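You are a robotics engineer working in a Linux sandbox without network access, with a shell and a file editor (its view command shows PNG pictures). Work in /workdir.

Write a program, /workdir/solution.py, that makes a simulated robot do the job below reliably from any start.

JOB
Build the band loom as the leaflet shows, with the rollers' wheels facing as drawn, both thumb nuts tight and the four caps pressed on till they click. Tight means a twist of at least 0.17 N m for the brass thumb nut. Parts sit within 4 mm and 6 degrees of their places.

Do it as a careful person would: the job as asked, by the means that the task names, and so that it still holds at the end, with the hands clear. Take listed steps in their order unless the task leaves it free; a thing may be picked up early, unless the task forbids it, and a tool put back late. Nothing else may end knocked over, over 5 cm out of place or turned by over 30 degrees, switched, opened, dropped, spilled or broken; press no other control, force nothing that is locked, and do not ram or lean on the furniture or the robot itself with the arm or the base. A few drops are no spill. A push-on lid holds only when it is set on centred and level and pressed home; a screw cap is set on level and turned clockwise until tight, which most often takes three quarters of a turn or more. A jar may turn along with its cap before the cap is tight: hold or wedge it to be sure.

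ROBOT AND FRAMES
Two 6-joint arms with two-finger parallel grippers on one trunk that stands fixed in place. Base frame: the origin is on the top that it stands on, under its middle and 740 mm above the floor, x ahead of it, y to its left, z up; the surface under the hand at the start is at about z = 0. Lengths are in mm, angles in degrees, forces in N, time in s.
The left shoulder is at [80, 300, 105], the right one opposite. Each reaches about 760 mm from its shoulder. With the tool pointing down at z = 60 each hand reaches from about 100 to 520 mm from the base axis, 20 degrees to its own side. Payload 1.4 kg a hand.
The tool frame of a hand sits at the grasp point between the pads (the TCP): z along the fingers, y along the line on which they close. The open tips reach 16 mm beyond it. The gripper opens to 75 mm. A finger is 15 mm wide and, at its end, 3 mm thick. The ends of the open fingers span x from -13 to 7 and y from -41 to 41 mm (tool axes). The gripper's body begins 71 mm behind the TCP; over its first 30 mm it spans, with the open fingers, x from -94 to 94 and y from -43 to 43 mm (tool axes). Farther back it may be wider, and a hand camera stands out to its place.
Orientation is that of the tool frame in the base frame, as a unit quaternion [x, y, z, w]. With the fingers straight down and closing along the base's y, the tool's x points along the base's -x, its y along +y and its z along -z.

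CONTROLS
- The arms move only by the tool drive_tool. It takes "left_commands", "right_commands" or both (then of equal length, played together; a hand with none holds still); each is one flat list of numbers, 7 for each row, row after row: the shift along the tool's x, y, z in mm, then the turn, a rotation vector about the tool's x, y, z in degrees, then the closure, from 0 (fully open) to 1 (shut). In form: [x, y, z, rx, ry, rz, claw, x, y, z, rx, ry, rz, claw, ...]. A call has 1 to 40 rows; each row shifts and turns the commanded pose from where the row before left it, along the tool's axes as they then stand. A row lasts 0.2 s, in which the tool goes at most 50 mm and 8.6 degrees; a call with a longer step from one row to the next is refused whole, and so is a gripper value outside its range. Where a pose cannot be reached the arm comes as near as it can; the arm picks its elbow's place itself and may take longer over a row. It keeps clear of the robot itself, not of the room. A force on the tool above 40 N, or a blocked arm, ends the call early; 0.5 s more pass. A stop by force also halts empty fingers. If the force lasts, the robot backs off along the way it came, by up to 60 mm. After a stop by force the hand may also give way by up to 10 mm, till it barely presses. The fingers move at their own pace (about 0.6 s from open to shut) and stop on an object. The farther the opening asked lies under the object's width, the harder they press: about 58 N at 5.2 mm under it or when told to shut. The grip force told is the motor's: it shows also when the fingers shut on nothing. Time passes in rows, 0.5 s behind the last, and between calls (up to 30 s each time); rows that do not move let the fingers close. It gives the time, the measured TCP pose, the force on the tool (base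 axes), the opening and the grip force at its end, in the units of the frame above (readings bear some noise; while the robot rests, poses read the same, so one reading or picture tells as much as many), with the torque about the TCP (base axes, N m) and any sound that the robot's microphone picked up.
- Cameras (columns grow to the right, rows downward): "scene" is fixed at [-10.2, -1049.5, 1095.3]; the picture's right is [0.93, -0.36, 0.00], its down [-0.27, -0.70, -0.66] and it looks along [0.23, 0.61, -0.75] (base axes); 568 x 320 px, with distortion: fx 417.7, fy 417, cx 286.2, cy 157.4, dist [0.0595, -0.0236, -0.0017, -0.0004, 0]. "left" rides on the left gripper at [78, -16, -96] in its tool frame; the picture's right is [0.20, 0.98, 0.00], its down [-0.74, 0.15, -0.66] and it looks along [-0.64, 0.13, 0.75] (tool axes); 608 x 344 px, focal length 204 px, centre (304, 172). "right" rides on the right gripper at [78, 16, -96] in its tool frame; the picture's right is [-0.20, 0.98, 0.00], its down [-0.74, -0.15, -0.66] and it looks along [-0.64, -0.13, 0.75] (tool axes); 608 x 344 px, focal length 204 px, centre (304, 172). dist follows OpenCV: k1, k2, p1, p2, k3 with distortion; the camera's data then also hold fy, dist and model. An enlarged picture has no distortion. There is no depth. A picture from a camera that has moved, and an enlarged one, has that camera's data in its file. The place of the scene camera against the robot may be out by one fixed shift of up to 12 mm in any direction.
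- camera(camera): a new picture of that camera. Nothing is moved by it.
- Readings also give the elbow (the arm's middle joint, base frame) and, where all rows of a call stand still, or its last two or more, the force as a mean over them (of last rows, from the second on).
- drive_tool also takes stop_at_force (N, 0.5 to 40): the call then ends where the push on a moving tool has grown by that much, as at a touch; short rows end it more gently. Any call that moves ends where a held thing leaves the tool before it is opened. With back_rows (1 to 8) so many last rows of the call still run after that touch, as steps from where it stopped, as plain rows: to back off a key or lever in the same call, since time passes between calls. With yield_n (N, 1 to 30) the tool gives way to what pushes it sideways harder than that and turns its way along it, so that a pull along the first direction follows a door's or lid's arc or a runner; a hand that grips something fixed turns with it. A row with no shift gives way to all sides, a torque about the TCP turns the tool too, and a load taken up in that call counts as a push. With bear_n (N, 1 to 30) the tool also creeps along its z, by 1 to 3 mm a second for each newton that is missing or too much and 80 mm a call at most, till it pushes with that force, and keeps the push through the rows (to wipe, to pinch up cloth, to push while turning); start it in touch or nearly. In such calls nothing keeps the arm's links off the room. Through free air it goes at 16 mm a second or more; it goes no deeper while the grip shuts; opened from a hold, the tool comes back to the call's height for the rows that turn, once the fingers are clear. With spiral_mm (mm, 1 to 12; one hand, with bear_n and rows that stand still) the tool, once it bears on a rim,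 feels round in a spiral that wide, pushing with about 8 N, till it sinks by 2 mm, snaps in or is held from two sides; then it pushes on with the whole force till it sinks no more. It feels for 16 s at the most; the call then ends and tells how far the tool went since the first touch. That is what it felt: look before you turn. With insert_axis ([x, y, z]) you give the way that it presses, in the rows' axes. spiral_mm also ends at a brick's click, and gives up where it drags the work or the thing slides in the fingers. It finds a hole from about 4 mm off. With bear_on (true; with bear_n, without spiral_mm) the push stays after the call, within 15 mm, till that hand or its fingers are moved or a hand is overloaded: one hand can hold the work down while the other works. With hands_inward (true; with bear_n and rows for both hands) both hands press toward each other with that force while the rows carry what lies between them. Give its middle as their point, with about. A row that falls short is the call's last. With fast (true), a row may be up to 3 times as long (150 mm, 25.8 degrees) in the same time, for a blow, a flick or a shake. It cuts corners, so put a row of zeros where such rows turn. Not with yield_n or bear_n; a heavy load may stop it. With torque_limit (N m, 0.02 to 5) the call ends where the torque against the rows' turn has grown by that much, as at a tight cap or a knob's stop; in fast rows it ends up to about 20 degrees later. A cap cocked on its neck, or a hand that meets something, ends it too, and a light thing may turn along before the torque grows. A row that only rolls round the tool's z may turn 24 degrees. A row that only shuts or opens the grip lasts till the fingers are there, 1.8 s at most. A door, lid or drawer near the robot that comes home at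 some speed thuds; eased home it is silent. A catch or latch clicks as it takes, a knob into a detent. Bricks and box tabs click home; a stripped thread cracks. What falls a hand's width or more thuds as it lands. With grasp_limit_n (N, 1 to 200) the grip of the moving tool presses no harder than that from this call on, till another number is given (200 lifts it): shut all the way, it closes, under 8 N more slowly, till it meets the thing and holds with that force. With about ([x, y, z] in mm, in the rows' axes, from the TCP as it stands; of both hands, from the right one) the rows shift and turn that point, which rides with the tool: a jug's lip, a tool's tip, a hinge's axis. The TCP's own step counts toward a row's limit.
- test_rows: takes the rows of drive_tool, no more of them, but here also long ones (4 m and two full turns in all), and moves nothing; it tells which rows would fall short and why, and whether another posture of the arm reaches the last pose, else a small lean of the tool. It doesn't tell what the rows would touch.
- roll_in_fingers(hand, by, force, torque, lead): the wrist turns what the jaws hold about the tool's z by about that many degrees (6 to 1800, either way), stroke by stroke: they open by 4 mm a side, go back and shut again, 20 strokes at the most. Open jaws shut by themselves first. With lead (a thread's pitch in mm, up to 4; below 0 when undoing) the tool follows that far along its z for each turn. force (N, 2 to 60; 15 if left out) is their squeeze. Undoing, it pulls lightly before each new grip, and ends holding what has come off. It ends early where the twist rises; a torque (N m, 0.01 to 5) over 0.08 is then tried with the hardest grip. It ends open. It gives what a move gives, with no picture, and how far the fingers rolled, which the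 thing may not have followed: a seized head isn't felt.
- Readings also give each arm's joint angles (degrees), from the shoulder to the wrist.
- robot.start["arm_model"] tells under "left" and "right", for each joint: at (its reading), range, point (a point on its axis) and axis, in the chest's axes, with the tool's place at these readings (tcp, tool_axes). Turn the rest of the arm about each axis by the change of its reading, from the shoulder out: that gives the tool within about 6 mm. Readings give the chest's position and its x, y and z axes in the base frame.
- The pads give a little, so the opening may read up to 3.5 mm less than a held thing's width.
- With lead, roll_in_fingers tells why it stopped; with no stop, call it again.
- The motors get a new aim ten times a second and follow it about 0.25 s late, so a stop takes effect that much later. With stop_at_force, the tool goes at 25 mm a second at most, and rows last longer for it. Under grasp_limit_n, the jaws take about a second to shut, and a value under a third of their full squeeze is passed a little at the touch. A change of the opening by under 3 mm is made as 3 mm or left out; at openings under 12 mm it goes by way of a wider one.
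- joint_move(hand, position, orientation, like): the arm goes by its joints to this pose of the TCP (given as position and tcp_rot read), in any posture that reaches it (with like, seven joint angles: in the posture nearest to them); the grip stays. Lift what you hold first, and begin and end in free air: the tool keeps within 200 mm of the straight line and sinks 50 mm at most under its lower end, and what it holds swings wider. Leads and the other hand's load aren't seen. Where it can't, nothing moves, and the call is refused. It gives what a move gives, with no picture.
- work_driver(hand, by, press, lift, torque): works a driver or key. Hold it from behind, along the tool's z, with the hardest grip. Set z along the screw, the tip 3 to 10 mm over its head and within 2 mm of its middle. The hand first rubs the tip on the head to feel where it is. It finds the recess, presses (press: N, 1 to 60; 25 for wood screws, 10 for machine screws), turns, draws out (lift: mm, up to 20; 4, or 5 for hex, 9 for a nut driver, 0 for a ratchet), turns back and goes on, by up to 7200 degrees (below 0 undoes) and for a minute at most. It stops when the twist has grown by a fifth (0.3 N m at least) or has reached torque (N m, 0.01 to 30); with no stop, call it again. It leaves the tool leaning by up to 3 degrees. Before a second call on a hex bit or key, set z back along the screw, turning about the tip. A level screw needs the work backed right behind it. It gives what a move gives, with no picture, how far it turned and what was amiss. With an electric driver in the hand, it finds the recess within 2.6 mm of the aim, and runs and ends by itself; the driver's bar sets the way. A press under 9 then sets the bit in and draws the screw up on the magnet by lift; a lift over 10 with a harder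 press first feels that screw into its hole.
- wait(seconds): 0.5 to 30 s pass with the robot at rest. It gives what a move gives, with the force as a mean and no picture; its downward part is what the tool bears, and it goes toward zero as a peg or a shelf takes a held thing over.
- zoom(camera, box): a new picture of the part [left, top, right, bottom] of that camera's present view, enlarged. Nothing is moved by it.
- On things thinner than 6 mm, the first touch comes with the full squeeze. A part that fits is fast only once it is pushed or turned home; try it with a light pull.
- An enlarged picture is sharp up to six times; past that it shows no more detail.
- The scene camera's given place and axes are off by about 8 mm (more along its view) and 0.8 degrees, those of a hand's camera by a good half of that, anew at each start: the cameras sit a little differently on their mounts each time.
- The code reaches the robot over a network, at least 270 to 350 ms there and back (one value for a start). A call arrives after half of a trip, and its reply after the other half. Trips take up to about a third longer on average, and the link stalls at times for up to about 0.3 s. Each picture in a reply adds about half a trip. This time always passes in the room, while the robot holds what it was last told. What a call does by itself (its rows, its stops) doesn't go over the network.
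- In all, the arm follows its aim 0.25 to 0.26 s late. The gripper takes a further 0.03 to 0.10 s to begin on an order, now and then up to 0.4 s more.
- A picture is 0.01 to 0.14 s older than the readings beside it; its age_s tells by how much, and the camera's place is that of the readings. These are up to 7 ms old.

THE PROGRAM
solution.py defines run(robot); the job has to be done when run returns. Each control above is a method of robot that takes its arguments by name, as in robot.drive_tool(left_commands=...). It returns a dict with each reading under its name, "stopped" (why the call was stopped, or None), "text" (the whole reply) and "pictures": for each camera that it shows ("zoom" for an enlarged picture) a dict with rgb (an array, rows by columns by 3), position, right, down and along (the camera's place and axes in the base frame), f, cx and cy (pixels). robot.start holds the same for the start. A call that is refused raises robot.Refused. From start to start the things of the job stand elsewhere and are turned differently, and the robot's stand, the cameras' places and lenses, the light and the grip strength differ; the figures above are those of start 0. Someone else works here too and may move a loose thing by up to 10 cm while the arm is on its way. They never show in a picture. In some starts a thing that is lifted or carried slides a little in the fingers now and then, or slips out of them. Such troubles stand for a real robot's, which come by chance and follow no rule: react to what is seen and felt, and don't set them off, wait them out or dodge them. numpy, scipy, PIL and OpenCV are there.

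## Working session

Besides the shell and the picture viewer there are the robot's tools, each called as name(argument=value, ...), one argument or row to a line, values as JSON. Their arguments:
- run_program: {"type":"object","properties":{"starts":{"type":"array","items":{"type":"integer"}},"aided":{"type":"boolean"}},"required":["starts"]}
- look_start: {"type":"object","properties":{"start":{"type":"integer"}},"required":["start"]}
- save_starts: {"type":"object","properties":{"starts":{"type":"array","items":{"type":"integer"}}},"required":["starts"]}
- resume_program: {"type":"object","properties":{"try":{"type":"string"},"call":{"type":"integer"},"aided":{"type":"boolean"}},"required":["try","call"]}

Start 0 reads:
time: 0.0
left_position: [392.7, 296.1, 127.4]
left_tcp_rot: [-0.001, 1.0, -0.003, -0.011]
left_wrist_force: [-1.4, 0.9, 0.4]
left_ft_torque: [0.0, -0.02, 0.0]
left_opening: 74.9
left_grip_force: 0.1
left_joint angles: [0.4, 24.8, 0.0, 73.9, 82.6, 89.7, 0.5]
left_elbow: [190.8, 299.0, 345.0]
right_position: [217.1, -511.3, 122.6]
right_tcp_rot: [0.001, 1.0, -0.001, -0.008]
right_wrist_force: [0.5, -0.2, 0.3]
right_ft_torque: [0.0, 0.0, -0.01]
right_opening: 74.9
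right_grip_force: 0.1
right_joint angles: [-46.0, 4.8, 0.0, 100.4, 75.4, 90.7, -45.9]
right_elbow: [89.1, -330.0, 368.0]
chest position: [0.0, -0.1, 105.0]
chest axes: [[1.0, 0.0, 0.0], [0.0, 1.0, 0.0], [0.0, 0.0, 1.0]]
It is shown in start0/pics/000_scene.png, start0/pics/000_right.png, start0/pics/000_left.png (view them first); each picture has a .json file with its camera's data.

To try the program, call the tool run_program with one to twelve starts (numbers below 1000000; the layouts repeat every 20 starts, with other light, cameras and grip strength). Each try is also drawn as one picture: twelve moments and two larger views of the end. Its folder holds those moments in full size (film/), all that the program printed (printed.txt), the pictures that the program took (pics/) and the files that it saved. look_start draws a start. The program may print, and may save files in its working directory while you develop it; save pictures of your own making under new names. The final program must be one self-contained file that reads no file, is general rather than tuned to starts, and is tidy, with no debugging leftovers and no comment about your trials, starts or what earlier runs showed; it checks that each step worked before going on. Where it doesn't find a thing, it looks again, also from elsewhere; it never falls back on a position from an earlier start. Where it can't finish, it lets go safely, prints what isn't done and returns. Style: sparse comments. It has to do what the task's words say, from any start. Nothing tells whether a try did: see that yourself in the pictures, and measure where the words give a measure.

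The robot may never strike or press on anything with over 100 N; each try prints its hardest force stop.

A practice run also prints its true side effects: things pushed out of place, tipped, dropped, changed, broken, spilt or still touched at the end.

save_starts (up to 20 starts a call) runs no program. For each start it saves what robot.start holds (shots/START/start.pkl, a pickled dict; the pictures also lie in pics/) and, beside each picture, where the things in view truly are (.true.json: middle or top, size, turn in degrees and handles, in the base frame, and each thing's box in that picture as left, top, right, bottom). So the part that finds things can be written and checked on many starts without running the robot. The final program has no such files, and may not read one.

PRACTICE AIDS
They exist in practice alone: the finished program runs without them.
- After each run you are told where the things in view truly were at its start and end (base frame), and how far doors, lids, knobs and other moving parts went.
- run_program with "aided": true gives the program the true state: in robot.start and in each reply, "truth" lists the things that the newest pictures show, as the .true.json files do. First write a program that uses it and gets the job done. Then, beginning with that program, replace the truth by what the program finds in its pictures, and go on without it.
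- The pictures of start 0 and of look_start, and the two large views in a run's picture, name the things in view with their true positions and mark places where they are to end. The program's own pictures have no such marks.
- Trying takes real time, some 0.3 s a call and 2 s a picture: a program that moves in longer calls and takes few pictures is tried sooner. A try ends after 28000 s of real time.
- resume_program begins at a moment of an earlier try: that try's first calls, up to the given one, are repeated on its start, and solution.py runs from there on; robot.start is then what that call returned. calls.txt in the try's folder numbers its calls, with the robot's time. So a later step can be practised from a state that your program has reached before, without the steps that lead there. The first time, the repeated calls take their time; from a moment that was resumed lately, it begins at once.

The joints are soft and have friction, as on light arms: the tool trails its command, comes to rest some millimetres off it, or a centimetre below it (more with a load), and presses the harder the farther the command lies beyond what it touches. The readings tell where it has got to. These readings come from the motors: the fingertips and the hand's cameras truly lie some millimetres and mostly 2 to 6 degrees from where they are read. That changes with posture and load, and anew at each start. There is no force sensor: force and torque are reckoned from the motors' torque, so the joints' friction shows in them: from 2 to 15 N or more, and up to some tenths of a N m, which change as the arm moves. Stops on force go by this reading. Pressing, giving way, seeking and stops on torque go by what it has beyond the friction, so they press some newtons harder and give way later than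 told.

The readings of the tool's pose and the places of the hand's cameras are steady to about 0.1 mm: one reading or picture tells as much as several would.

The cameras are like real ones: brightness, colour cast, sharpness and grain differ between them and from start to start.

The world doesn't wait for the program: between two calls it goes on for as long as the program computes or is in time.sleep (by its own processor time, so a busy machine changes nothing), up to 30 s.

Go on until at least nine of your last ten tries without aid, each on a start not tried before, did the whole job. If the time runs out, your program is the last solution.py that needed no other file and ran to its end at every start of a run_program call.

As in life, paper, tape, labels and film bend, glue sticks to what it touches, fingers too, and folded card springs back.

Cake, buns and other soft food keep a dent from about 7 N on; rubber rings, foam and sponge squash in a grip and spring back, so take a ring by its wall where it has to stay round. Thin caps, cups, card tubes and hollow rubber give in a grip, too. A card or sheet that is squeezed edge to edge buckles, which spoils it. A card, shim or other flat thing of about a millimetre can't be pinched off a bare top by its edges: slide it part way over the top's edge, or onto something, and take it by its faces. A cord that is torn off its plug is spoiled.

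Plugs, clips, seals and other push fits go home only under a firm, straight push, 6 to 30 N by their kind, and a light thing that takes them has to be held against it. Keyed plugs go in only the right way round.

```bash
cd /workdir; ls -laR . | head -100; for f in start0/pics/*.json; do echo $f; cat $f; echo; done; nproc; free -g; python3 -c "import numpy, scipy, cv2, PIL; print(numpy.__version__, scipy.__version__, cv2.__version__, PIL.__version__)"; python3 --version
```

```text
.:
total 16
drwxr-xr-x  4 agent agent 4096 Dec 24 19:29 .
drwxr-xr-x 22 root  root  4096 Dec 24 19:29 ..
drwxr-xr-x  2 agent agent 4096 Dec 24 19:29 pics
drwxr-xr-x  3 agent agent 4096 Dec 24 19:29 start0

./pics:
total 8
drwxr-xr-x 2 agent agent 4096 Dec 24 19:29 .
drwxr-xr-x 4 agent agent 4096 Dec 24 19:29 ..

./start0:
total 12
drwxr-xr-x 3 agent agent 4096 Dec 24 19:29 .
drwxr-xr-x 4 agent agent 4096 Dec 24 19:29 ..
drwxr-xr-x 2 agent agent 4096 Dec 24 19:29 pics

./start0/pics:
total 912
drwxr-xr-x 2 agent agent   4096 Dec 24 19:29 .
drwxr-xr-x 3 agent agent   4096 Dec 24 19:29 ..
-rw-r--r-- 1 agent agent    192 Jan  1  1970 000_left.json
-rw-r--r-- 1 agent agent 272118 Jan  1  1970 000_left.png
-rw-r--r-- 1 agent agent    197 Jan  1  1970 000_right.json
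-rw-r--r-- 1 agent agent 319575 Jan  1  1970 000_right.png
-rw-r--r-- 1 agent agent    278 Jan  1  1970 000_scene.json
-rw-r--r-- 1 agent agent 311599 Jan  1  1970 000_scene.png
start0/pics/000_left.json
{"position": [317.0, 280.6, 225.8], "right": [-0.2049, 0.9788, -0.001], "down": [0.7536, 0.1584, 0.6379], "along": [0.6245, 0.13, -0.7701], "f": 203.5, "cx": 304.0, "cy": 172.0, "age_s": 0.05}
start0/pics/000_right.json
{"position": [139.6, -494.4, 221.1], "right": [0.2046, 0.9788, -0.006], "down": [0.7495, -0.1527, 0.6442], "along": [0.6296, -0.1363, -0.7649], "f": 203.5, "cx": 304.0, "cy": 172.0, "age_s": 0.033}
start0/pics/000_scene.json
{"position": [-10.2, -1049.5, 1095.3], "right": [0.9343, -0.3564, 0.0], "down": [-0.2686, -0.7041, -0.6574], "along": [0.2343, 0.6142, -0.7536], "f": 417.7, "cx": 286.2, "cy": 157.4, "fy": 417.0, "dist": [0.0595, -0.0236, -0.0017, -0.0004, 0], "model": "radial", "age_s": 0.024}
2
               total        used        free      shared  buff/cache   available
Mem:               3           0           3           0           0           3
Swap:              0           0           0
2.3.5 1.16.1 4.12.0 12.3.0
Python 3.13.15
```

View /workdir/start0/pics/000_scene.png

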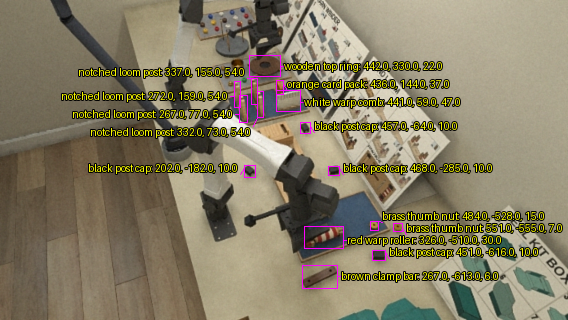

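View /workdir/start0/pics/000_right.png

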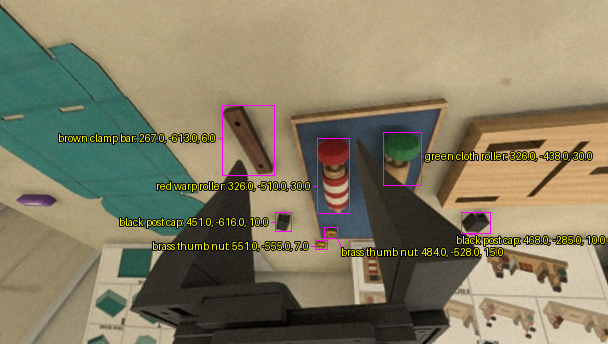

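View /workdir/start0/pics/000_left.png

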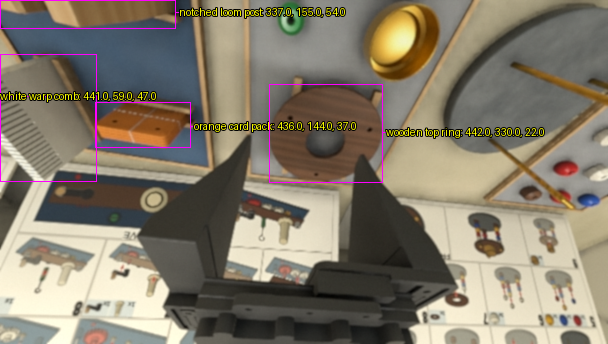

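save_starts(
  starts=[0,1,2,3,4,5,6,7,8,9,10,11,12,13,14,15,16,17,18,19],
)

```text
shots/0: start.pkl, pics/000_scene.true.json, pics/000_right.true.json, pics/000_left.true.json
shots/1: start.pkl, pics/000_scene.true.json, pics/000_right.true.json, pics/000_left.true.json
shots/2: start.pkl, pics/000_scene.true.json, pics/000_right.true.json, pics/000_left.true.json
shots/3: start.pkl, pics/000_scene.true.json, pics/000_right.true.json, pics/000_left.true.json
shots/4: start.pkl, pics/000_scene.true.json, pics/000_right.true.json, pics/000_left.true.json
shots/5: start.pkl, pics/000_scene.true.json, pics/000_right.true.json, pics/000_left.true.json
shots/6: start.pkl, pics/000_scene.true.json, pics/000_right.true.json, pics/000_left.true.json
shots/7: start.pkl, pics/000_scene.true.json, pics/000_right.true.json, pics/000_left.true.json
shots/8: start.pkl, pics/000_scene.true.json, pics/000_right.true.json, pics/000_left.true.json
shots/9: start.pkl, pics/000_scene.true.json, pics/000_right.true.json, pics/000_left.true.json
shots/10: start.pkl, pics/000_scene.true.json, pics/000_right.true.json, pics/000_left.true.json
shots/11: start.pkl, pics/000_scene.true.json, pics/000_right.true.json, pics/000_left.true.json
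shots/12: start.pkl, pics/000_scene.true.json, pics/000_right.true.json, pics/000_left.true.json
shots/13: start.pkl, pics/000_scene.true.json, pics/000_right.true.json, pics/000_left.true.json
shots/14: start.pkl, pics/000_scene.true.json, pics/000_right.true.json, pics/000_left.true.json
shots/15: start.pkl, pics/000_scene.true.json, pics/000_right.true.json, pics/000_left.true.json
shots/16: start.pkl, pics/000_scene.true.json, pics/000_right.true.json, pics/000_left.true.json
shots/17: start.pkl, pics/000_scene.true.json, pics/000_right.true.json, pics/000_left.true.json
shots/18: start.pkl, pics/000_scene.true.json, pics/000_right.true.json, pics/000_left.true.json
shots/19: start.pkl, pics/000_scene.true.json, pics/000_right.true.json, pics/000_left.true.json
```

look_start(
  start=1,
)

```text
time: 0.0
left_position: [396.5, 295.4, 121.2]
left_tcp_rot: [-0.001, 1.0, -0.003, -0.004]
left_wrist_force: [-0.5, -1.1, 0.4]
left_ft_torque: [0.02, 0.0, 0.03]
left_opening: 75.0
left_grip_force: 0.1
left_joint angles: [0.5, 24.8, 0.0, 75.3, 80.4, 89.6, 0.6]
left_elbow: [190.9, 298.8, 345.1]
right_position: [396.0, -296.3, 124.8]
right_tcp_rot: [0.004, 1.0, 0.002, -0.009]
right_wrist_force: [0.6, 0.5, -0.2]
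right_ft_torque: [-0.01, 0.04, -0.03]
right_opening: 75.0
right_grip_force: 0.1
right_joint angles: [0.4, 25.4, 0.0, 73.7, 82.0, 89.8, 0.9]
right_elbow: [192.9, -299.0, 343.9]
chest position: [-0.3, -0.0, 105.1]
chest axes: [[1.0, 0.0, 0.0], [0.0, 1.0, 0.0], [0.0, 0.0, 1.0]]
pictures: runs/002_start1/pics/000_scene.png, runs/002_start1/pics/000_right.png, runs/002_start1/pics/000_left.png
```

```bash
cd /workdir; ls -R shots/0 runs; cat shots/0/pics/000_scene.true.json; echo; cat shots/0/pics/000_right.true.json; echo;  cat shots/0/pics/000_left.true.json; python3 -c "
import pickle
d=pickle.load(open('shots/0/start.pkl','rb'))
for k,v in d.items():
    if k=='pictures':
        for c,p in v.items(): print(c,{kk:(vv if kk!='rgb' else vv.shape) for kk,vv in p.items()})
    else: print(k,':',v)
"
```

```text
runs:
002_start1

runs/002_start1:
pics

runs/002_start1/pics:
000_left.json
000_left.png
000_right.json
000_right.png
000_scene.json
000_scene.png

shots/0:
pics
start.pkl

shots/0/pics:
000_left.json
000_left.png
000_left.true.json
000_right.json
000_right.png
000_right.true.json
000_scene.json
000_scene.png
000_scene.true.json
{"time_s": 0.0, "things": [{"name": "notched loom post", "centre": [272.0, 159.0, 54.0], "size": [50.0, 12.0, 92.0], "yaw": -94.0, "tilt": 0, "foot_top_z": [8.0, 100.0], "box": [234, 81, 240, 107]}, {"name": "notched loom post", "centre": [337.0, 155.0, 54.0], "size": [50.0, 12.0, 92.0], "yaw": -94.0, "tilt": 0, "foot_top_z": [8.0, 100.0], "box": [251, 78, 257, 104]}, {"name": "notched loom post", "centre": [267.0, 77.0, 54.0], "size": [50.0, 12.0, 92.0], "yaw": -94.0, "tilt": 0, "foot_top_z": [8.0, 100.0], "box": [239, 95, 247, 122]}, {"name": "notched loom post", "centre": [332.0, 73.0, 54.0], "size": [50.0, 12.0, 92.0], "yaw": -94.0, "tilt":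 0, "foot_top_z": [8.0, 100.0], "box": [257, 91, 263, 117]}, {"name": "green cloth roller", "centre": [326.0, -438.0, 30.0], "size": [36.0, 124.0, 36.0], "yaw": -90.0, "tilt": 8, "foot_top_z": [10.0, 50.0]}, {"name": "red warp roller", "centre": [326.0, -510.0, 30.0], "size": [36.0, 124.0, 36.0], "yaw": -90.0, "tilt": 8, "foot_top_z": [10.0, 50.0], "box": [304, 226, 343, 248]}, {"name": "white warp comb", "centre": [441.0, 59.0, 47.0], "size": [8.0, 90.0, 78.0], "yaw": -94.0, "tilt": 0, "foot_top_z": [8.0, 86.0], "box": [276, 90, 300, 111]}, {"name": "orange card pack", "centre": [436.0, 144.0, 37.0], "size": [58.0, 12.0, 58.0], "yaw": -94.0, "tilt": 0, "foot_top_z": [8.0, 66.0], "box": [276, 80, 283, 94]}, {"name": "brown clamp bar", "centre": [267.0, -613.0, 6.0], "size": [22.0, 100.0, 12.0], "yaw": 95.0, "tilt": 0, "foot_top_z": [0.0, 12.0], "box": [302, 265, 337, 288]}, {"name": "black post cap", "centre": [457.0, -64.0, 10.0], "size": [32.0, 22.0, 20.0], "yaw": 93.0, "tilt": 0, "foot_top_z": [0.0, 20.0], "box": [300, 122, 310, 133]}, {"name": "black post cap", "centre": [202.0, -182.0, 10.0], "size": [32.0, 22.0, 20.0], "yaw": -66.0, "tilt": 0, "foot_top_z": [0.0, 20.0], "box": [244, 165, 255, 177]}, {"name": "black post cap", "centre": [468.0, -285.0, 10.0], "size": [32.0, 22.0, 20.0], "yaw": 172.0, "tilt": 0, "foot_top_z": [0.0, 20.0], "box": [328, 166, 339, 175]}, {"name": "black post cap", "centre": [451.0, -616.0, 10.0], "size": [32.0, 22.0, 20.0], "yaw": -23.0, "tilt": 0, "foot_top_z": [0.0, 20.0], "box": [372, 250, 385, 260]}, {"name": "brass thumb nut", "centre": [484.0, -528.0, 15.0], "size": [25.0, 25.0, 13.0], "yaw": 149.0, "tilt": 0, "foot_top_z": [8.0, 21.0], "box": [370, 221, 378, 230]}, {"name": "brass thumb nut", "centre": [551.0, -555.0, 7.0], "size":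 [25.0, 25.0, 13.0], "yaw": -97.0, "tilt": 0, "foot_top_z": [0.0, 13.0], "box": [393, 223, 402, 231]}, {"name": "wooden top ring", "centre": [442.0, 330.0, 22.0], "size": [132.0, 132.0, 8.0], "yaw": -90.0, "tilt": 0, "foot_top_z": [18.0, 26.0], "box": [249, 55, 280, 76]}]}
{"time_s": 0.0, "things": [{"name": "notched loom post", "centre": [272.0, 159.0, 54.0], "size": [50.0, 12.0, 92.0], "yaw": -94.0, "tilt": 0, "foot_top_z": [8.0, 100.0]}, {"name": "notched loom post", "centre": [337.0, 155.0, 54.0], "size": [50.0, 12.0, 92.0], "yaw": -94.0, "tilt": 0, "foot_top_z": [8.0, 100.0]}, {"name": "notched loom post", "centre": [267.0, 77.0, 54.0], "size": [50.0, 12.0, 92.0], "yaw": -94.0, "tilt": 0, "foot_top_z": [8.0, 100.0]}, {"name": "notched loom post", "centre": [332.0, 73.0, 54.0], "size": [50.0, 12.0, 92.0], "yaw": -94.0, "tilt": 0, "foot_top_z": [8.0, 100.0]}, {"name": "green cloth roller", "centre": [326.0, -438.0, 30.0], "size": [36.0, 124.0, 36.0], "yaw": -90.0, "tilt": 8, "foot_top_z": [10.0, 50.0], "box": [383, 132, 421, 185]}, {"name": "red warp roller", "centre": [326.0, -510.0, 30.0], "size": [36.0, 124.0, 36.0], "yaw": -90.0, "tilt": 8, "foot_top_z": [10.0, 50.0], "box": [317, 138, 349, 213]}, {"name": "white warp comb", "centre": [441.0, 59.0, 47.0], "size": [8.0, 90.0, 78.0], "yaw": -94.0, "tilt": 0, "foot_top_z": [8.0, 86.0]}, {"name": "orange card pack", "centre": [436.0, 144.0, 37.0], "size": [58.0, 12.0, 58.0], "yaw": -94.0, "tilt": 0, "foot_top_z": [8.0, 66.0]}, {"name": "brown clamp bar", "centre": [267.0, -613.0, 6.0], "size": [22.0, 100.0, 12.0], "yaw": 95.0, "tilt": 0, "foot_top_z": [0.0, 12.0], "box": [222, 105, 274, 175]}, {"name": "black post cap", "centre": [457.0, -64.0, 10.0], "size": [32.0, 22.0, 20.0], "yaw": 93.0, "tilt": 0, "foot_top_z": [0.0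, 20.0]}, {"name": "black post cap", "centre": [202.0, -182.0, 10.0], "size": [32.0, 22.0, 20.0], "yaw": -66.0, "tilt": 0, "foot_top_z": [0.0, 20.0]}, {"name": "black post cap", "centre": [468.0, -285.0, 10.0], "size": [32.0, 22.0, 20.0], "yaw": 172.0, "tilt": 0, "foot_top_z": [0.0, 20.0], "box": [461, 212, 490, 233]}, {"name": "black post cap", "centre": [451.0, -616.0, 10.0], "size": [32.0, 22.0, 20.0], "yaw": -23.0, "tilt": 0, "foot_top_z": [0.0, 20.0], "box": [275, 212, 291, 231]}, {"name": "brass thumb nut", "centre": [484.0, -528.0, 15.0], "size": [25.0, 25.0, 13.0], "yaw": 149.0, "tilt": 0, "foot_top_z": [8.0, 21.0], "box": [324, 227, 337, 238]}, {"name": "brass thumb nut", "centre": [551.0, -555.0, 7.0], "size": [25.0, 25.0, 13.0], "yaw": -97.0, "tilt": 0, "foot_top_z": [0.0, 13.0], "box": [315, 240, 327, 249]}, {"name": "wooden top ring", "centre": [442.0, 330.0, 22.0], "size": [132.0, 132.0, 8.0], "yaw": -90.0, "tilt": 0, "foot_top_z": [18.0, 26.0]}]}
{"time_s": 0.0, "things": [{"name": "notched loom post", "centre": [272.0, 159.0, 54.0], "size": [50.0, 12.0, 92.0], "yaw": -94.0, "tilt": 0, "foot_top_z": [8.0, 100.0]}, {"name": "notched loom post", "centre": [337.0, 155.0, 54.0], "size": [50.0, 12.0, 92.0], "yaw": -94.0, "tilt": 0, "foot_top_z": [8.0, 100.0], "box": [0, 0, 175, 28]}, {"name": "notched loom post", "centre": [267.0, 77.0, 54.0], "size": [50.0, 12.0, 92.0], "yaw": -94.0, "tilt": 0, "foot_top_z": [8.0, 100.0]}, {"name": "notched loom post", "centre": [332.0, 73.0, 54.0], "size": [50.0, 12.0, 92.0], "yaw": -94.0, "tilt": 0, "foot_top_z": [8.0, 100.0]}, {"name": "green cloth roller", "centre": [326.0, -438.0, 30.0], "size": [36.0, 124.0, 36.0], "yaw": -90.0, "tilt": 8, "foot_top_z": [10.0, 50.0]}, {"name": "red warp roller", "centre": [326.0, -510.0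, 30.0], "size": [36.0, 124.0, 36.0], "yaw": -90.0, "tilt": 8, "foot_top_z": [10.0, 50.0]}, {"name": "white warp comb", "centre": [441.0, 59.0, 47.0], "size": [8.0, 90.0, 78.0], "yaw": -94.0, "tilt": 0, "foot_top_z": [8.0, 86.0], "box": [0, 54, 96, 181]}, {"name": "orange card pack", "centre": [436.0, 144.0, 37.0], "size": [58.0, 12.0, 58.0], "yaw": -94.0, "tilt": 0, "foot_top_z": [8.0, 66.0], "box": [95, 102, 190, 147]}, {"name": "brown clamp bar", "centre": [267.0, -613.0, 6.0], "size": [22.0, 100.0, 12.0], "yaw": 95.0, "tilt": 0, "foot_top_z": [0.0, 12.0]}, {"name": "black post cap", "centre": [457.0, -64.0, 10.0], "size": [32.0, 22.0, 20.0], "yaw": 93.0, "tilt": 0, "foot_top_z": [0.0, 20.0]}, {"name": "black post cap", "centre": [202.0, -182.0, 10.0], "size": [32.0, 22.0, 20.0], "yaw": -66.0, "tilt": 0, "foot_top_z": [0.0, 20.0]}, {"name": "black post cap", "centre": [468.0, -285.0, 10.0], "size": [32.0, 22.0, 20.0], "yaw": 172.0, "tilt": 0, "foot_top_z": [0.0, 20.0]}, {"name": "black post cap", "centre": [451.0, -616.0, 10.0], "size": [32.0, 22.0, 20.0], "yaw": -23.0, "tilt": 0, "foot_top_z": [0.0, 20.0]}, {"name": "brass thumb nut", "centre": [484.0, -528.0, 15.0], "size": [25.0, 25.0, 13.0], "yaw": 149.0, "tilt": 0, "foot_top_z": [8.0, 21.0]}, {"name": "brass thumb nut", "centre": [551.0, -555.0, 7.0], "size": [25.0, 25.0, 13.0], "yaw": -97.0, "tilt": 0, "foot_top_z": [0.0, 13.0]}, {"name": "wooden top ring", "centre": [442.0, 330.0, 22.0], "size": [132.0, 132.0, 8.0], "yaw": -90.0, "tilt": 0, "foot_top_z": [18.0, 26.0], "box": [269, 84, 382, 182]}]}stopped : None
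text : time: 0.0
left_position: [392.7, 296.1, 127.4]
left_tcp_rot: [-0.001, 1.0, -0.003, -0.011]
left_wrist_force: [-1.4, 0.9, 0.4]
left_ft_torque: [0.0, -0.02, 0.0]
left_opening: 74.9
left_grip_force: 0.1
left_joint angles: [0.4, 24.8, 0.0, 73.9, 82.6, 89.7, 0.5]
left_elbow: [190.8, 299.0, 345.0]
right_position: [217.1, -511.3, 122.6]
right_tcp_rot: [0.001, 1.0, -0.001, -0.008]
right_wrist_force: [0.5, -0.2, 0.3]
right_ft_torque: [0.0, 0.0, -0.01]
right_opening: 74.9
right_grip_force: 0.1
right_joint angles: [-46.0, 4.8, 0.0, 100.4, 75.4, 90.7, -45.9]
right_elbow: [89.1, -330.0, 368.0]
chest position: [0.0, -0.1, 105.0]
chest axes: [[1.0, 0.0, 0.0], [0.0, 1.0, 0.0], [0.0, 0.0, 1.0]]
time : 0.0
left_position : [392.7, 296.1, 127.4]
left_tcp_rot : [-0.001, 1.0, -0.003, -0.011]
left_wrist_force : [-1.4, 0.9, 0.4]
left_ft_torque : [0.0, -0.02, 0.0]
left_opening : 74.9
left_grip_force : 0.1
left_joint angles : [0.4, 24.8, 0.0, 73.9, 82.6, 89.7, 0.5]
left_elbow : [190.8, 299.0, 345.0]
right_position : [217.1, -511.3, 122.6]
right_tcp_rot : [0.001, 1.0, -0.001, -0.008]
right_wrist_force : [0.5, -0.2, 0.3]
right_ft_torque : [0.0, 0.0, -0.01]
right_opening : 74.9
right_grip_force : 0.1
right_joint angles : [-46.0, 4.8, 0.0, 100.4, 75.4, 90.7, -45.9]
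right_elbow : [89.1, -330.0, 368.0]
chest position : [0.0, -0.1, 105.0]
chest axes : [[1.0, 0.0, 0.0], [0.0, 1.0, 0.0], [0.0, 0.0, 1.0]]
scene {'position': array([  -10.2, -1049.5,  1095.3]), 'right': array([ 0.9343, -0.3564,  0.    ]), 'down': array([-0.2686, -0.7041, -0.6574]), 'along': array([ 0.2343,  0.6142, -0.7536]), 'f': 417.7, 'cx': 286.2, 'cy': 157.4, 'fy': 417.0, 'dist': array([ 0.0595, -0.0236, -0.0017, -0.0004,  0.    ]), 'model': 'radial', 'age_s': 0.024, 'rgb': (320, 568, 3)}
right {'position': array([ 139.6, -494.4,  221.1]), 'right': array([ 0.2046,  0.9788, -0.006 ]), 'down': array([ 0.7495, -0.1527,  0.6442]), 'along': array([ 0.6296, -0.1363, -0.7649]), 'f': 203.5, 'cx': 304.0, 'cy': 172.0, 'age_s': 0.033, 'rgb': (344, 608, 3)}
left {'position': array([317. , 280.6, 225.8]), 'right': array([-0.2049,  0.9788, -0.001 ]), 'down': array([0.7536, 0.1584, 0.6379]), 'along': array([ 0.6245,  0.13  , -0.7701]), 'f': 203.5, 'cx': 304.0, 'cy': 172.0, 'age_s': 0.05, 'rgb': (344, 608, 3)}
arm_model : {'left': {'at': [0.42, 24.84, 0.0, 73.89, 82.55, 89.68, 0.52], 'range': [[-148.0, 173.0], [-88.0, 118.0], [0.0, 0.0], [2.0, 175.0], [-88.0, 88.0], [2.0, 178.0], [-118.0, 118.0]], 'point': [[60.0, 300.0, -40.9], [80.0, 299.8, 0.0], [80.0, 299.8, 0.0], [190.9, 299.0, 239.6], [442.2, 297.2, 261.8], [480.0, 296.9, 186.9], [439.7, 297.0, 152.5]], 'axis': [[0.0, 0.0, -1.0], [0.0074, 1.0, 0.0], [0.0, 0.0, 0.0], [0.0074, 1.0, 0.0], [0.0074, 1.0, 0.0], [0.9997, -0.0074, -0.0223], [0.0224, 0.0054, 0.9997]], 'slides': [False, False, False, False, False, False, False], 'tcp': [392.8, 296.2, 22.5], 'tool_axes': [[-0.9998, -0.0016, 0.0224], [-0.0018, 1.0, -0.0053], [-0.0224, -0.0054, -0.9997]]}, 'right': {'at': [-46.04, 4.77, 0.0, 100.35, 75.44, 90.72, -45.9], 'range': [[-148.0, 173.0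], [-88.0, 118.0], [0.0, 0.0], [2.0, 175.0], [-88.0, 88.0], [2.0, 178.0], [-118.0, 118.0]], 'point': [[60.0, -300.0, -40.9], [73.9, -314.4, 0.0], [73.9, -314.4, 0.0], [89.1, -330.2, 263.1], [264.2, -511.7, 257.2], [291.1, -539.6, 182.8], [263.1, -511.3, 147.9]], 'axis': [[0.0, 0.0, 1.0], [0.7199, 0.6941, 0.0], [0.0, 0.0, 0.0], [0.7199, 0.6941, 0.0], [0.7199, 0.6941, 0.0], [-0.6941, 0.7198, 0.0096], [-0.0158, -0.0018, -0.9999]], 'slides': [False, False, False, False, False, False, False], 'tcp': [217.0, -511.4, 17.6], 'tool_axes': [[-0.9999, 0.0024, 0.0158], [0.0023, 1.0, -0.0019], [-0.0158, -0.0018, -0.9999]]}}
```

View /workdir/runs/002_start1/pics/000_scene.png

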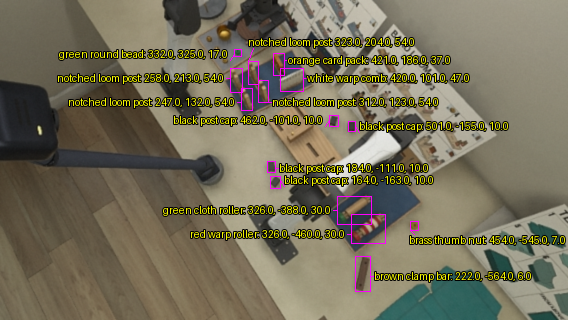

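```bash
cd /workdir; mkdir -p tools view; cat > tools/sheet.py <<'E'
import sys, cv2, numpy as np
def sheet(files, cols, out, scale=1.0, labels=None):
    ims=[cv2.imread(f) if isinstance(f,str) else f for f in files]
    ims=[cv2.resize(i,None,fx=scale,fy=scale,interpolation=cv2.INTER_CUBIC if scale>1 else cv2.INTER_AREA) if scale!=1 else i for i in ims]
    h=max(i.shape[0] for i in ims); w=max(i.shape[1] for i in ims)
    rows=(len(ims)+cols-1)//cols
    S=np.zeros((rows*h,cols*w,3),np.uint8)
    for k,i in enumerate(ims):
        S[k//cols*h:k//cols*h+i.shape[0],k%cols*w:k%cols*w+i.shape[1]]=i
        t=labels[k] if labels else (files[k].split('/')[-1] if isinstance(files[k],str) else str(k))
        cv2.putText(S,t,(k%cols*w+3,k//cols*h+14),0,0.45,(0,255,255),1)
    cv2.imwrite(out,S)
if __name__=='__main__':
    sheet(sys.argv[4:],int(sys.argv[2]),sys.argv[1],float(sys.argv[3]))
E
python3 - <<'E'
import sys; sys.path.insert(0,'tools')
from sheet import sheet
sheet([f'shots/{i}/pics/000_scene.png' for i in range(12)],3,'view/sc1.png',labels=[str(i) for i in range(12)])
sheet([f'shots/{i}/pics/000_scene.png' for i in range(12,20)],3,'view/sc2.png',labels=[str(i) for i in range(12,20)])
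import json,pickle
for i in range(20):
    d={}
    for c in ['scene','left','right']:
        for t in json.load(open(f'shots/{i}/pics/000_{c}.true.json'))['things']:
            d[(t['name'],tuple(t['centre']))]=t
    s=pickle.load(open(f'shots/{i}/start.pkl','rb'))
    print(i,'L',s['left_position'],'R',s['right_position'],'cam',s['pictures']['scene']['position'])
    by={}
    for (n,c),t in d.items(): by.setdefault(n,[]).append('(%d,%d,%d|%d%s)'%(*c,t['yaw'],'' if t['tilt']==0 else ' t%d'%t['tilt']))
    print('   '+'; '.join(n.split()[-1][:6]+(n[0] if 'roller' in n else '')+' '+' '.join(v) for n,v in by.items()))
E
```

```text
0 L [392.7, 296.1, 127.4] R [217.1, -511.3, 122.6] cam [  -10.2 -1049.5  1095.3]
   post (272,159,54|-94) (337,155,54|-94) (267,77,54|-94) (332,73,54|-94); rollerg (326,-438,30|-90 t8); rollerr (326,-510,30|-90 t8); comb (441,59,47|-94); pack (436,144,37|-94); bar (267,-613,6|95); cap (457,-64,10|93) (202,-182,10|-66) (468,-285,10|172) (451,-616,10|-23); nut (484,-528,15|149) (551,-555,7|-97); ring (442,330,22|-90)
1 L [396.5, 295.4, 121.2] R [396.0, -296.3, 124.8] cam [  89.7 -328.1 1063.2]
   post (258,213,54|-98) (323,204,54|-98) (247,132,54|-98) (312,123,54|-98); rollerg (326,-388,30|-90 t8); rollerr (326,-460,30|-90 t8); comb (420,101,47|-98); pack (421,186,37|-98); bar (222,-564,6|-53); cap (462,-101,10|37) (184,-111,10|61) (164,-163,10|-162) (501,-155,10|-128); nut (490,-292,7|27) (454,-545,7|-32); bead (332,325,17|-90)
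2 L [397.2, 295.2, 121.4] R [397.2, -295.4, 124.5] cam [   83.8 -1077.2   480.5]
   post (269,171,54|-94) (334,166,54|-94) (263,89,54|-94) (328,84,54|-94); rollerg (326,-438,30|-90 t8); rollerr (326,-510,30|-90 t8); comb (437,69,47|-94); pack (433,153,37|-94); bar (600,-568,6|112); cap (469,-248,10|132) (492,-338,10|32) (451,-158,10|-84) (497,-77,10|4); nut (241,-610,7|29) (199,-522,7|27); ring (442,330,22|-90)
3 L [397.1, 295.7, 125.7] R [398.4, -295.6, 127.9] cam [ -307.7 -1013.1  1529.2]
   post (240,164,54|-91) (305,163,54|-91) (238,82,54|-91) (303,81,54|-91); rollerg (326,-438,30|-90 t8); rollerr (326,-510,30|-90 t8); comb (413,71,47|-91); pack (405,155,37|-91); bar (198,-355,6|-45); cap (439,-13,10|0) (430,-336,10|45) (489,-175,10|23) (466,-275,10|-61); nut (345,-386,9|-11 t29) (378,-612,7|-71); ring (442,330,22|-90)
4 L [392.0, 296.0, 122.4] R [397.2, -295.7, 124.4] cam [ -403.  -1030.5  1413.9]
   post (258,220,54|-92) (323,217,54|-92) (255,138,54|-92) (319,135,54|-92); rollerg (326,-388,30|-90 t8); rollerr (326,-460,30|-90 t8); comb (429,124,47|-92); pack (423,208,37|-92); bar (462,-389,14|-90); cap (441,-221,10|-40) (515,-277,10|-78); nut (228,-368,9|14 t30) (364,-538,7|-86); bead (332,325,17|-90); ring (442,380,22|-90); board (382,380,9|-90)
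5 L [396.6, 295.2, 119.1] R [397.9, -296.6, 123.4] cam [-140.7  581.1  793.6]
   post (256,329,54|-87) (321,332,54|-87) (261,247,54|-87) (326,250,54|-87); rollerg (312,-271,30|-106 t8); rollerr (293,-340,30|-106 t8); comb (436,249,47|-87); pack (421,333,37|-87); bar (443,-309,14|-106); cap (209,53,10|22) (488,108,10|171) (459,22,10|19) (563,-376,10|-140); nut (507,-57,7|-53) (439,-55,7|97); rack (364,293,10|-87)
6 L [396.9, 294.9, 121.2] R [396.4, -296.0, 124.5] cam [-109.1  314.2  872.3]
   post (247,245,54|-94) (312,241,54|-94) (242,163,54|-94) (307,159,54|-94); rollerg (245,-327,30|-89 t8); rollerr (245,-399,30|-89 t8); comb (416,145,47|-94); pack (412,229,37|-94); bar (467,-76,6|-165); cap (428,39,10|-4) (128,-100,10|36) (444,-217,10|11) (503,-224,10|129); nut (349,-532,7|84) (425,-483,7|88); bead (332,375,17|-90)
7 L [394.1, 295.6, 123.5] R [398.0, -295.8, 124.2] cam [  30.5 -198.5 1099.6]
   post (189,196,54|-90) (254,195,54|-90) (189,114,54|-90) (254,113,54|-90); rollerg (276,-388,30|-90 t8); rollerr (276,-460,30|-90 t8); comb (364,106,47|-90); pack (354,190,37|-90); bar (411,-439,14|127); cap (409,-142,10|144) (174,-91,10|75) (435,-303,10|65) (417,-245,10|-95); nut (412,-543,7|161) (150,-285,7|-66); ring (392,380,22|-90)
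8 L [396.4, 295.7, 121.9] R [395.5, -296.1, 125.0] cam [-135.2  591.1  678.1]
   post (153,157,54|-89) (218,158,54|-89) (154,75,54|-89) (219,76,54|-89); rollerg (225,-437,30|-92 t8); rollerr (222,-509,30|-92 t8); comb (329,70,47|-89); bar (361,-443,14|-92); cap (363,-62,10|139) (341,-122,10|-172) (343,-230,10|100) (373,-174,10|139); nut (392,-266,7|25) (343,-614,7|33); ring (342,330,22|-90); leafle (545,-323,133|-91)
9 L [396.6, 295.3, 121.4] R [397.3, -295.6, 124.6] cam [-201.3  542.6  650.3]
   post (262,266,54|-92) (327,264,54|-92) (259,184,54|-92); rollerg (316,-336,30|-89 t8); rollerr (317,-408,30|-89 t8); comb (433,171,47|-92); pack (427,255,37|-92); bar (324,-510,6|129); cap (182,-102,10|143) (221,-36,10|-115) (508,-82,10|-157) (479,-220,10|112); nut (467,-134,7|-159) (478,-510,7|5); rack (365,221,10|-92); board (373,-371,16|-89)
10 L [397.5, 295.5, 113.2] R [398.3, -295.9, 126.7] cam [-187.4 -308.6 1426.1]
   post (264,164,54|-96) (329,158,54|-96) (256,83,54|-96) (321,76,54|-96); rollerg (309,-426,30|-93 t8); rollerr (305,-498,30|-93 t8); comb (430,59,47|-96); pack (428,143,37|-96); bar (444,-434,14|-93); cap (498,-166,10|158) (468,-223,10|141) (210,-223,10|-39) (461,-116,10|-98); nut (536,-599,7|120) (323,-603,7|-166); ring (442,330,22|-90)
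11 L [396.2, 295.5, 132.4] R [394.8, -296.0, 129.2] cam [ -473.7 -1019.7   629.8]
   post (260,259,54|-93) (325,256,54|-93) (255,177,54|-93) (320,174,54|-93); rollerg (326,-338,30|-90 t8); rollerr (326,-410,30|-90 t8); comb (430,161,47|-93); pack (424,245,37|-93); bar (467,-221,6|116); cap (451,-118,10|132) (472,-51,10|-2) (470,-498,10|-71); nut (451,-377,15|-129) (201,-348,7|35); board (382,-375,16|-90); bead (332,375,17|-90)
12 L [396.3, 295.8, 121.6] R [396.4, -296.0, 125.0] cam [-233.  -676.9  815.6]
   post (239,271,54|-91) (304,271,54|-91) (238,189,54|-91) (303,189,54|-91); rollerg (314,-339,30|-87 t8); rollerr (318,-410,30|-87 t8); comb (413,180,47|-91); pack (404,265,37|-91); bar (605,-482,6|150); cap (199,-157,10|-65) (185,-87,10|118) (216,-22,10|-128) (484,-111,10|-100); nut (440,-48,7|172) (457,-518,7|-96); rack (343,229,10|-91)
13 L [396.1, 295.4, 121.3] R [396.8, -296.5, 124.8] cam [-533.  1004.2 1059.3]
   post (271,250,54|-92) (336,248,54|-92) (333,166,54|-92); rollerg (326,-338,30|-90 t8); rollerr (326,-410,30|-90 t8); comb (442,155,47|-92); pack (436,239,37|-92); bar (462,-339,14|-90); cap (486,-251,10|-129) (194,-150,10|-127) (436,-180,10|65) (486,-125,10|-148); nut (304,-520,7|148) (494,33,7|-101); board (382,-375,16|-90); bead (332,375,17|-90)
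14 L [396.8, 295.5, 121.5] R [398.7, -295.5, 124.5] cam [-582.5  921.7 1197.6]
   post (262,318,54|-95) (326,312,54|-95) (254,236,54|-95) (319,230,54|-95); rollerg (326,-288,30|-90 t8); rollerr (326,-360,30|-90 t8); comb (427,213,47|-95); pack (425,297,37|-95); bar (493,-144,6|-16); cap (484,60,10|-118) (429,22,10|51) (436,-192,10|-77) (189,-56,10|55); nut (463,-37,7|62) (289,-468,7|-117); board (382,-325,16|-90)
15 L [396.5, 295.7, 120.9] R [397.0, -295.5, 124.2] cam [-325.7  426.3  723.6]
   post (171,205,54|-90) (236,205,54|-90) (171,123,54|-90) (236,123,54|-90); rollerg (195,-421,30|-83 t8); comb (346,116,47|-90); pack (336,200,37|-90); bar (408,-175,6|2); cap (133,-189,10|-97) (394,-34,10|-137) (342,-96,10|106) (87,-70,10|-161); nut (341,-391,15|-138) (348,-228,7|121); ring (342,380,22|-90); leafle (541,-230,133|-90)
16 L [397.2, 295.8, 117.2] R [396.2, -295.6, 124.9] cam [  41.8 -740.4  899.1]
   post (198,219,54|-92) (263,216,54|-92) (195,137,54|-92) (260,134,54|-92); rollerg (276,-388,30|-90 t8); rollerr (276,-460,30|-90 t8); comb (369,123,47|-92); pack (363,207,37|-92); bar (415,-451,14|105); cap (457,-38,10|58) (455,-239,10|-21) (381,-109,10|15) (162,-233,10|-124); nut (192,-572,7|-27) (425,-569,7|9); ring (392,380,22|-90)
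17 L [397.1, 295.5, 122.2] R [396.5, -295.7, 123.9] cam [ -519.4 -1061.1  1407.5]
   post (275,166,54|-92) (340,163,54|-92) (272,84,54|-92) (337,81,54|-92); rollerg (307,-439,30|-90 t8); rollerr (308,-511,30|-90 t8); comb (446,70,47|-92); pack (440,155,37|-92); bar (471,-487,14|161); cap (466,-171,10|-174) (497,-291,10|96) (470,-28,10|-52); nut (443,-254,7|-21) (255,-629,7|119); ring (442,330,22|-90); board (382,330,9|-90)
18 L [399.1, 295.1, 128.8] R [394.6, -295.2, 125.4] cam [-262.   877.9 1426.5]
   post (256,323,54|-93) (321,320,54|-93) (252,241,54|-93) (317,238,54|-93); rollerg (326,-288,30|-90 t8); rollerr (326,-360,30|-90 t8); comb (426,226,47|-93); pack (420,310,37|-93); bar (462,-289,14|-90); cap (446,3,10|12) (133,-98,10|117) (462,-46,10|36) (506,-111,10|-161); nut (202,-311,7|-108) (481,-191,7|-145); board (382,-325,16|-90)
19 L [394.3, 295.9, 125.9] R [257.0, -482.8, 126.9] cam [-84.2 303.8 875.6]
   post (248,164,54|-96) (313,157,54|-96) (239,83,54|-96) (304,76,54|-96); rollerg (244,-498,30|-74 t8); rollerr (264,-567,30|-74 t8); comb (413,57,47|-96); pack (412,141,37|-96); bar (374,-461,14|-74); cap (505,-62,10|107) (500,-314,10|140) (170,-346,10|-41) (468,-175,10|-3); nut (448,-304,7|-90) (497,-380,7|-78); ring (442,330,22|-90)
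```

View /workdir/view/sc1.png

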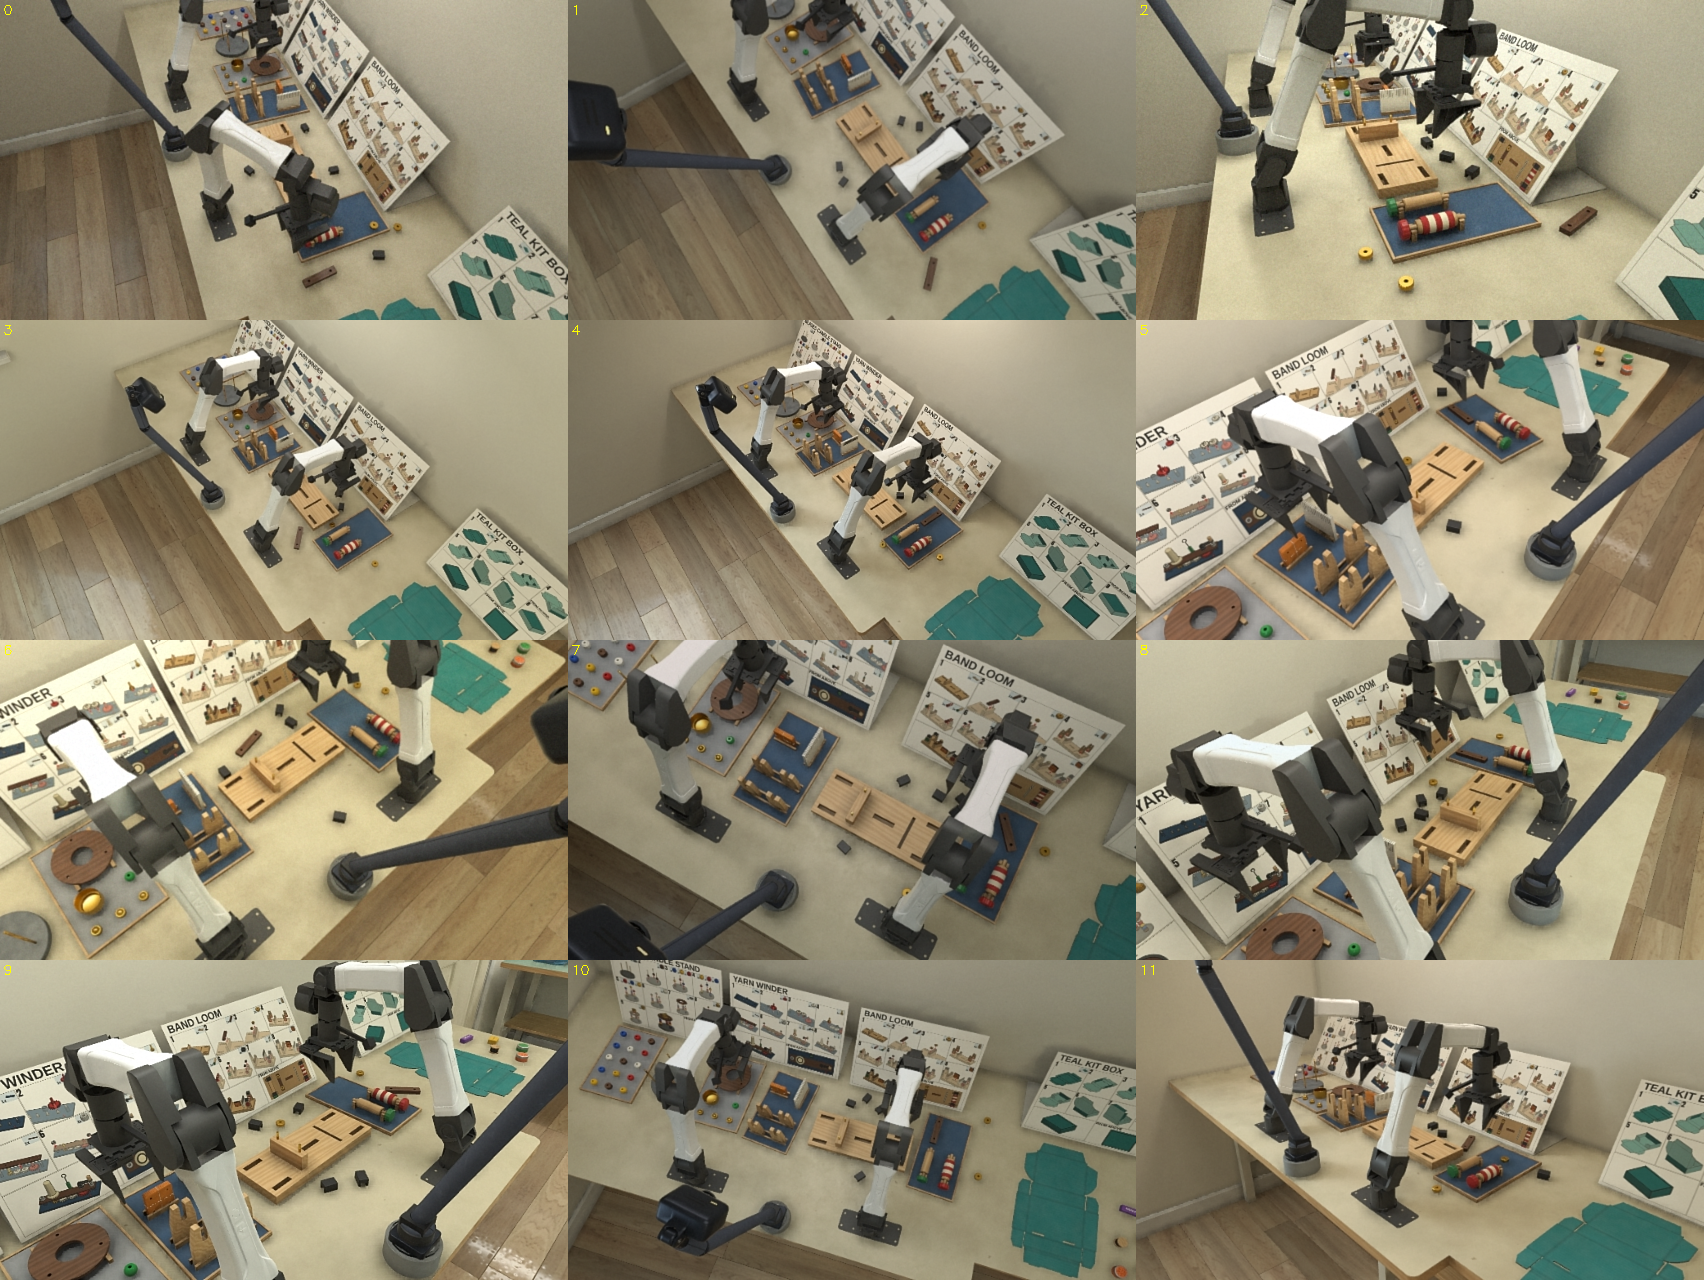

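```bash
cd /workdir; cat > solution.py <<'E'
import numpy as np, pickle
from scipy.spatial.transform import Rotation as Rot
def run(robot):
    print(robot.start.get('truth'))
    r=robot.joint_move(hand='right', position=[200,-450,250], orientation=[0,1,0,0])
    print(r['text'])
    r=robot.zoom(camera='scene', box=[330,0,568,140])
    print(r['text']); print({k:(v if k!='rgb' else v.shape) for k,v in r['pictures']['zoom'].items()})
    for b in ([350,0,450,60],[420,20,520,80],[470,40,568,100],[340,40,440,100],[400,60,500,120],[440,80,540,140],[235,120,395,240],[160,60,280,190]):
        r=robot.zoom(camera='scene', box=b)
    print(r.keys())
    print(r.get('truth'))
    print([a for a in dir(robot)])
E
```

```text
(no output)
```

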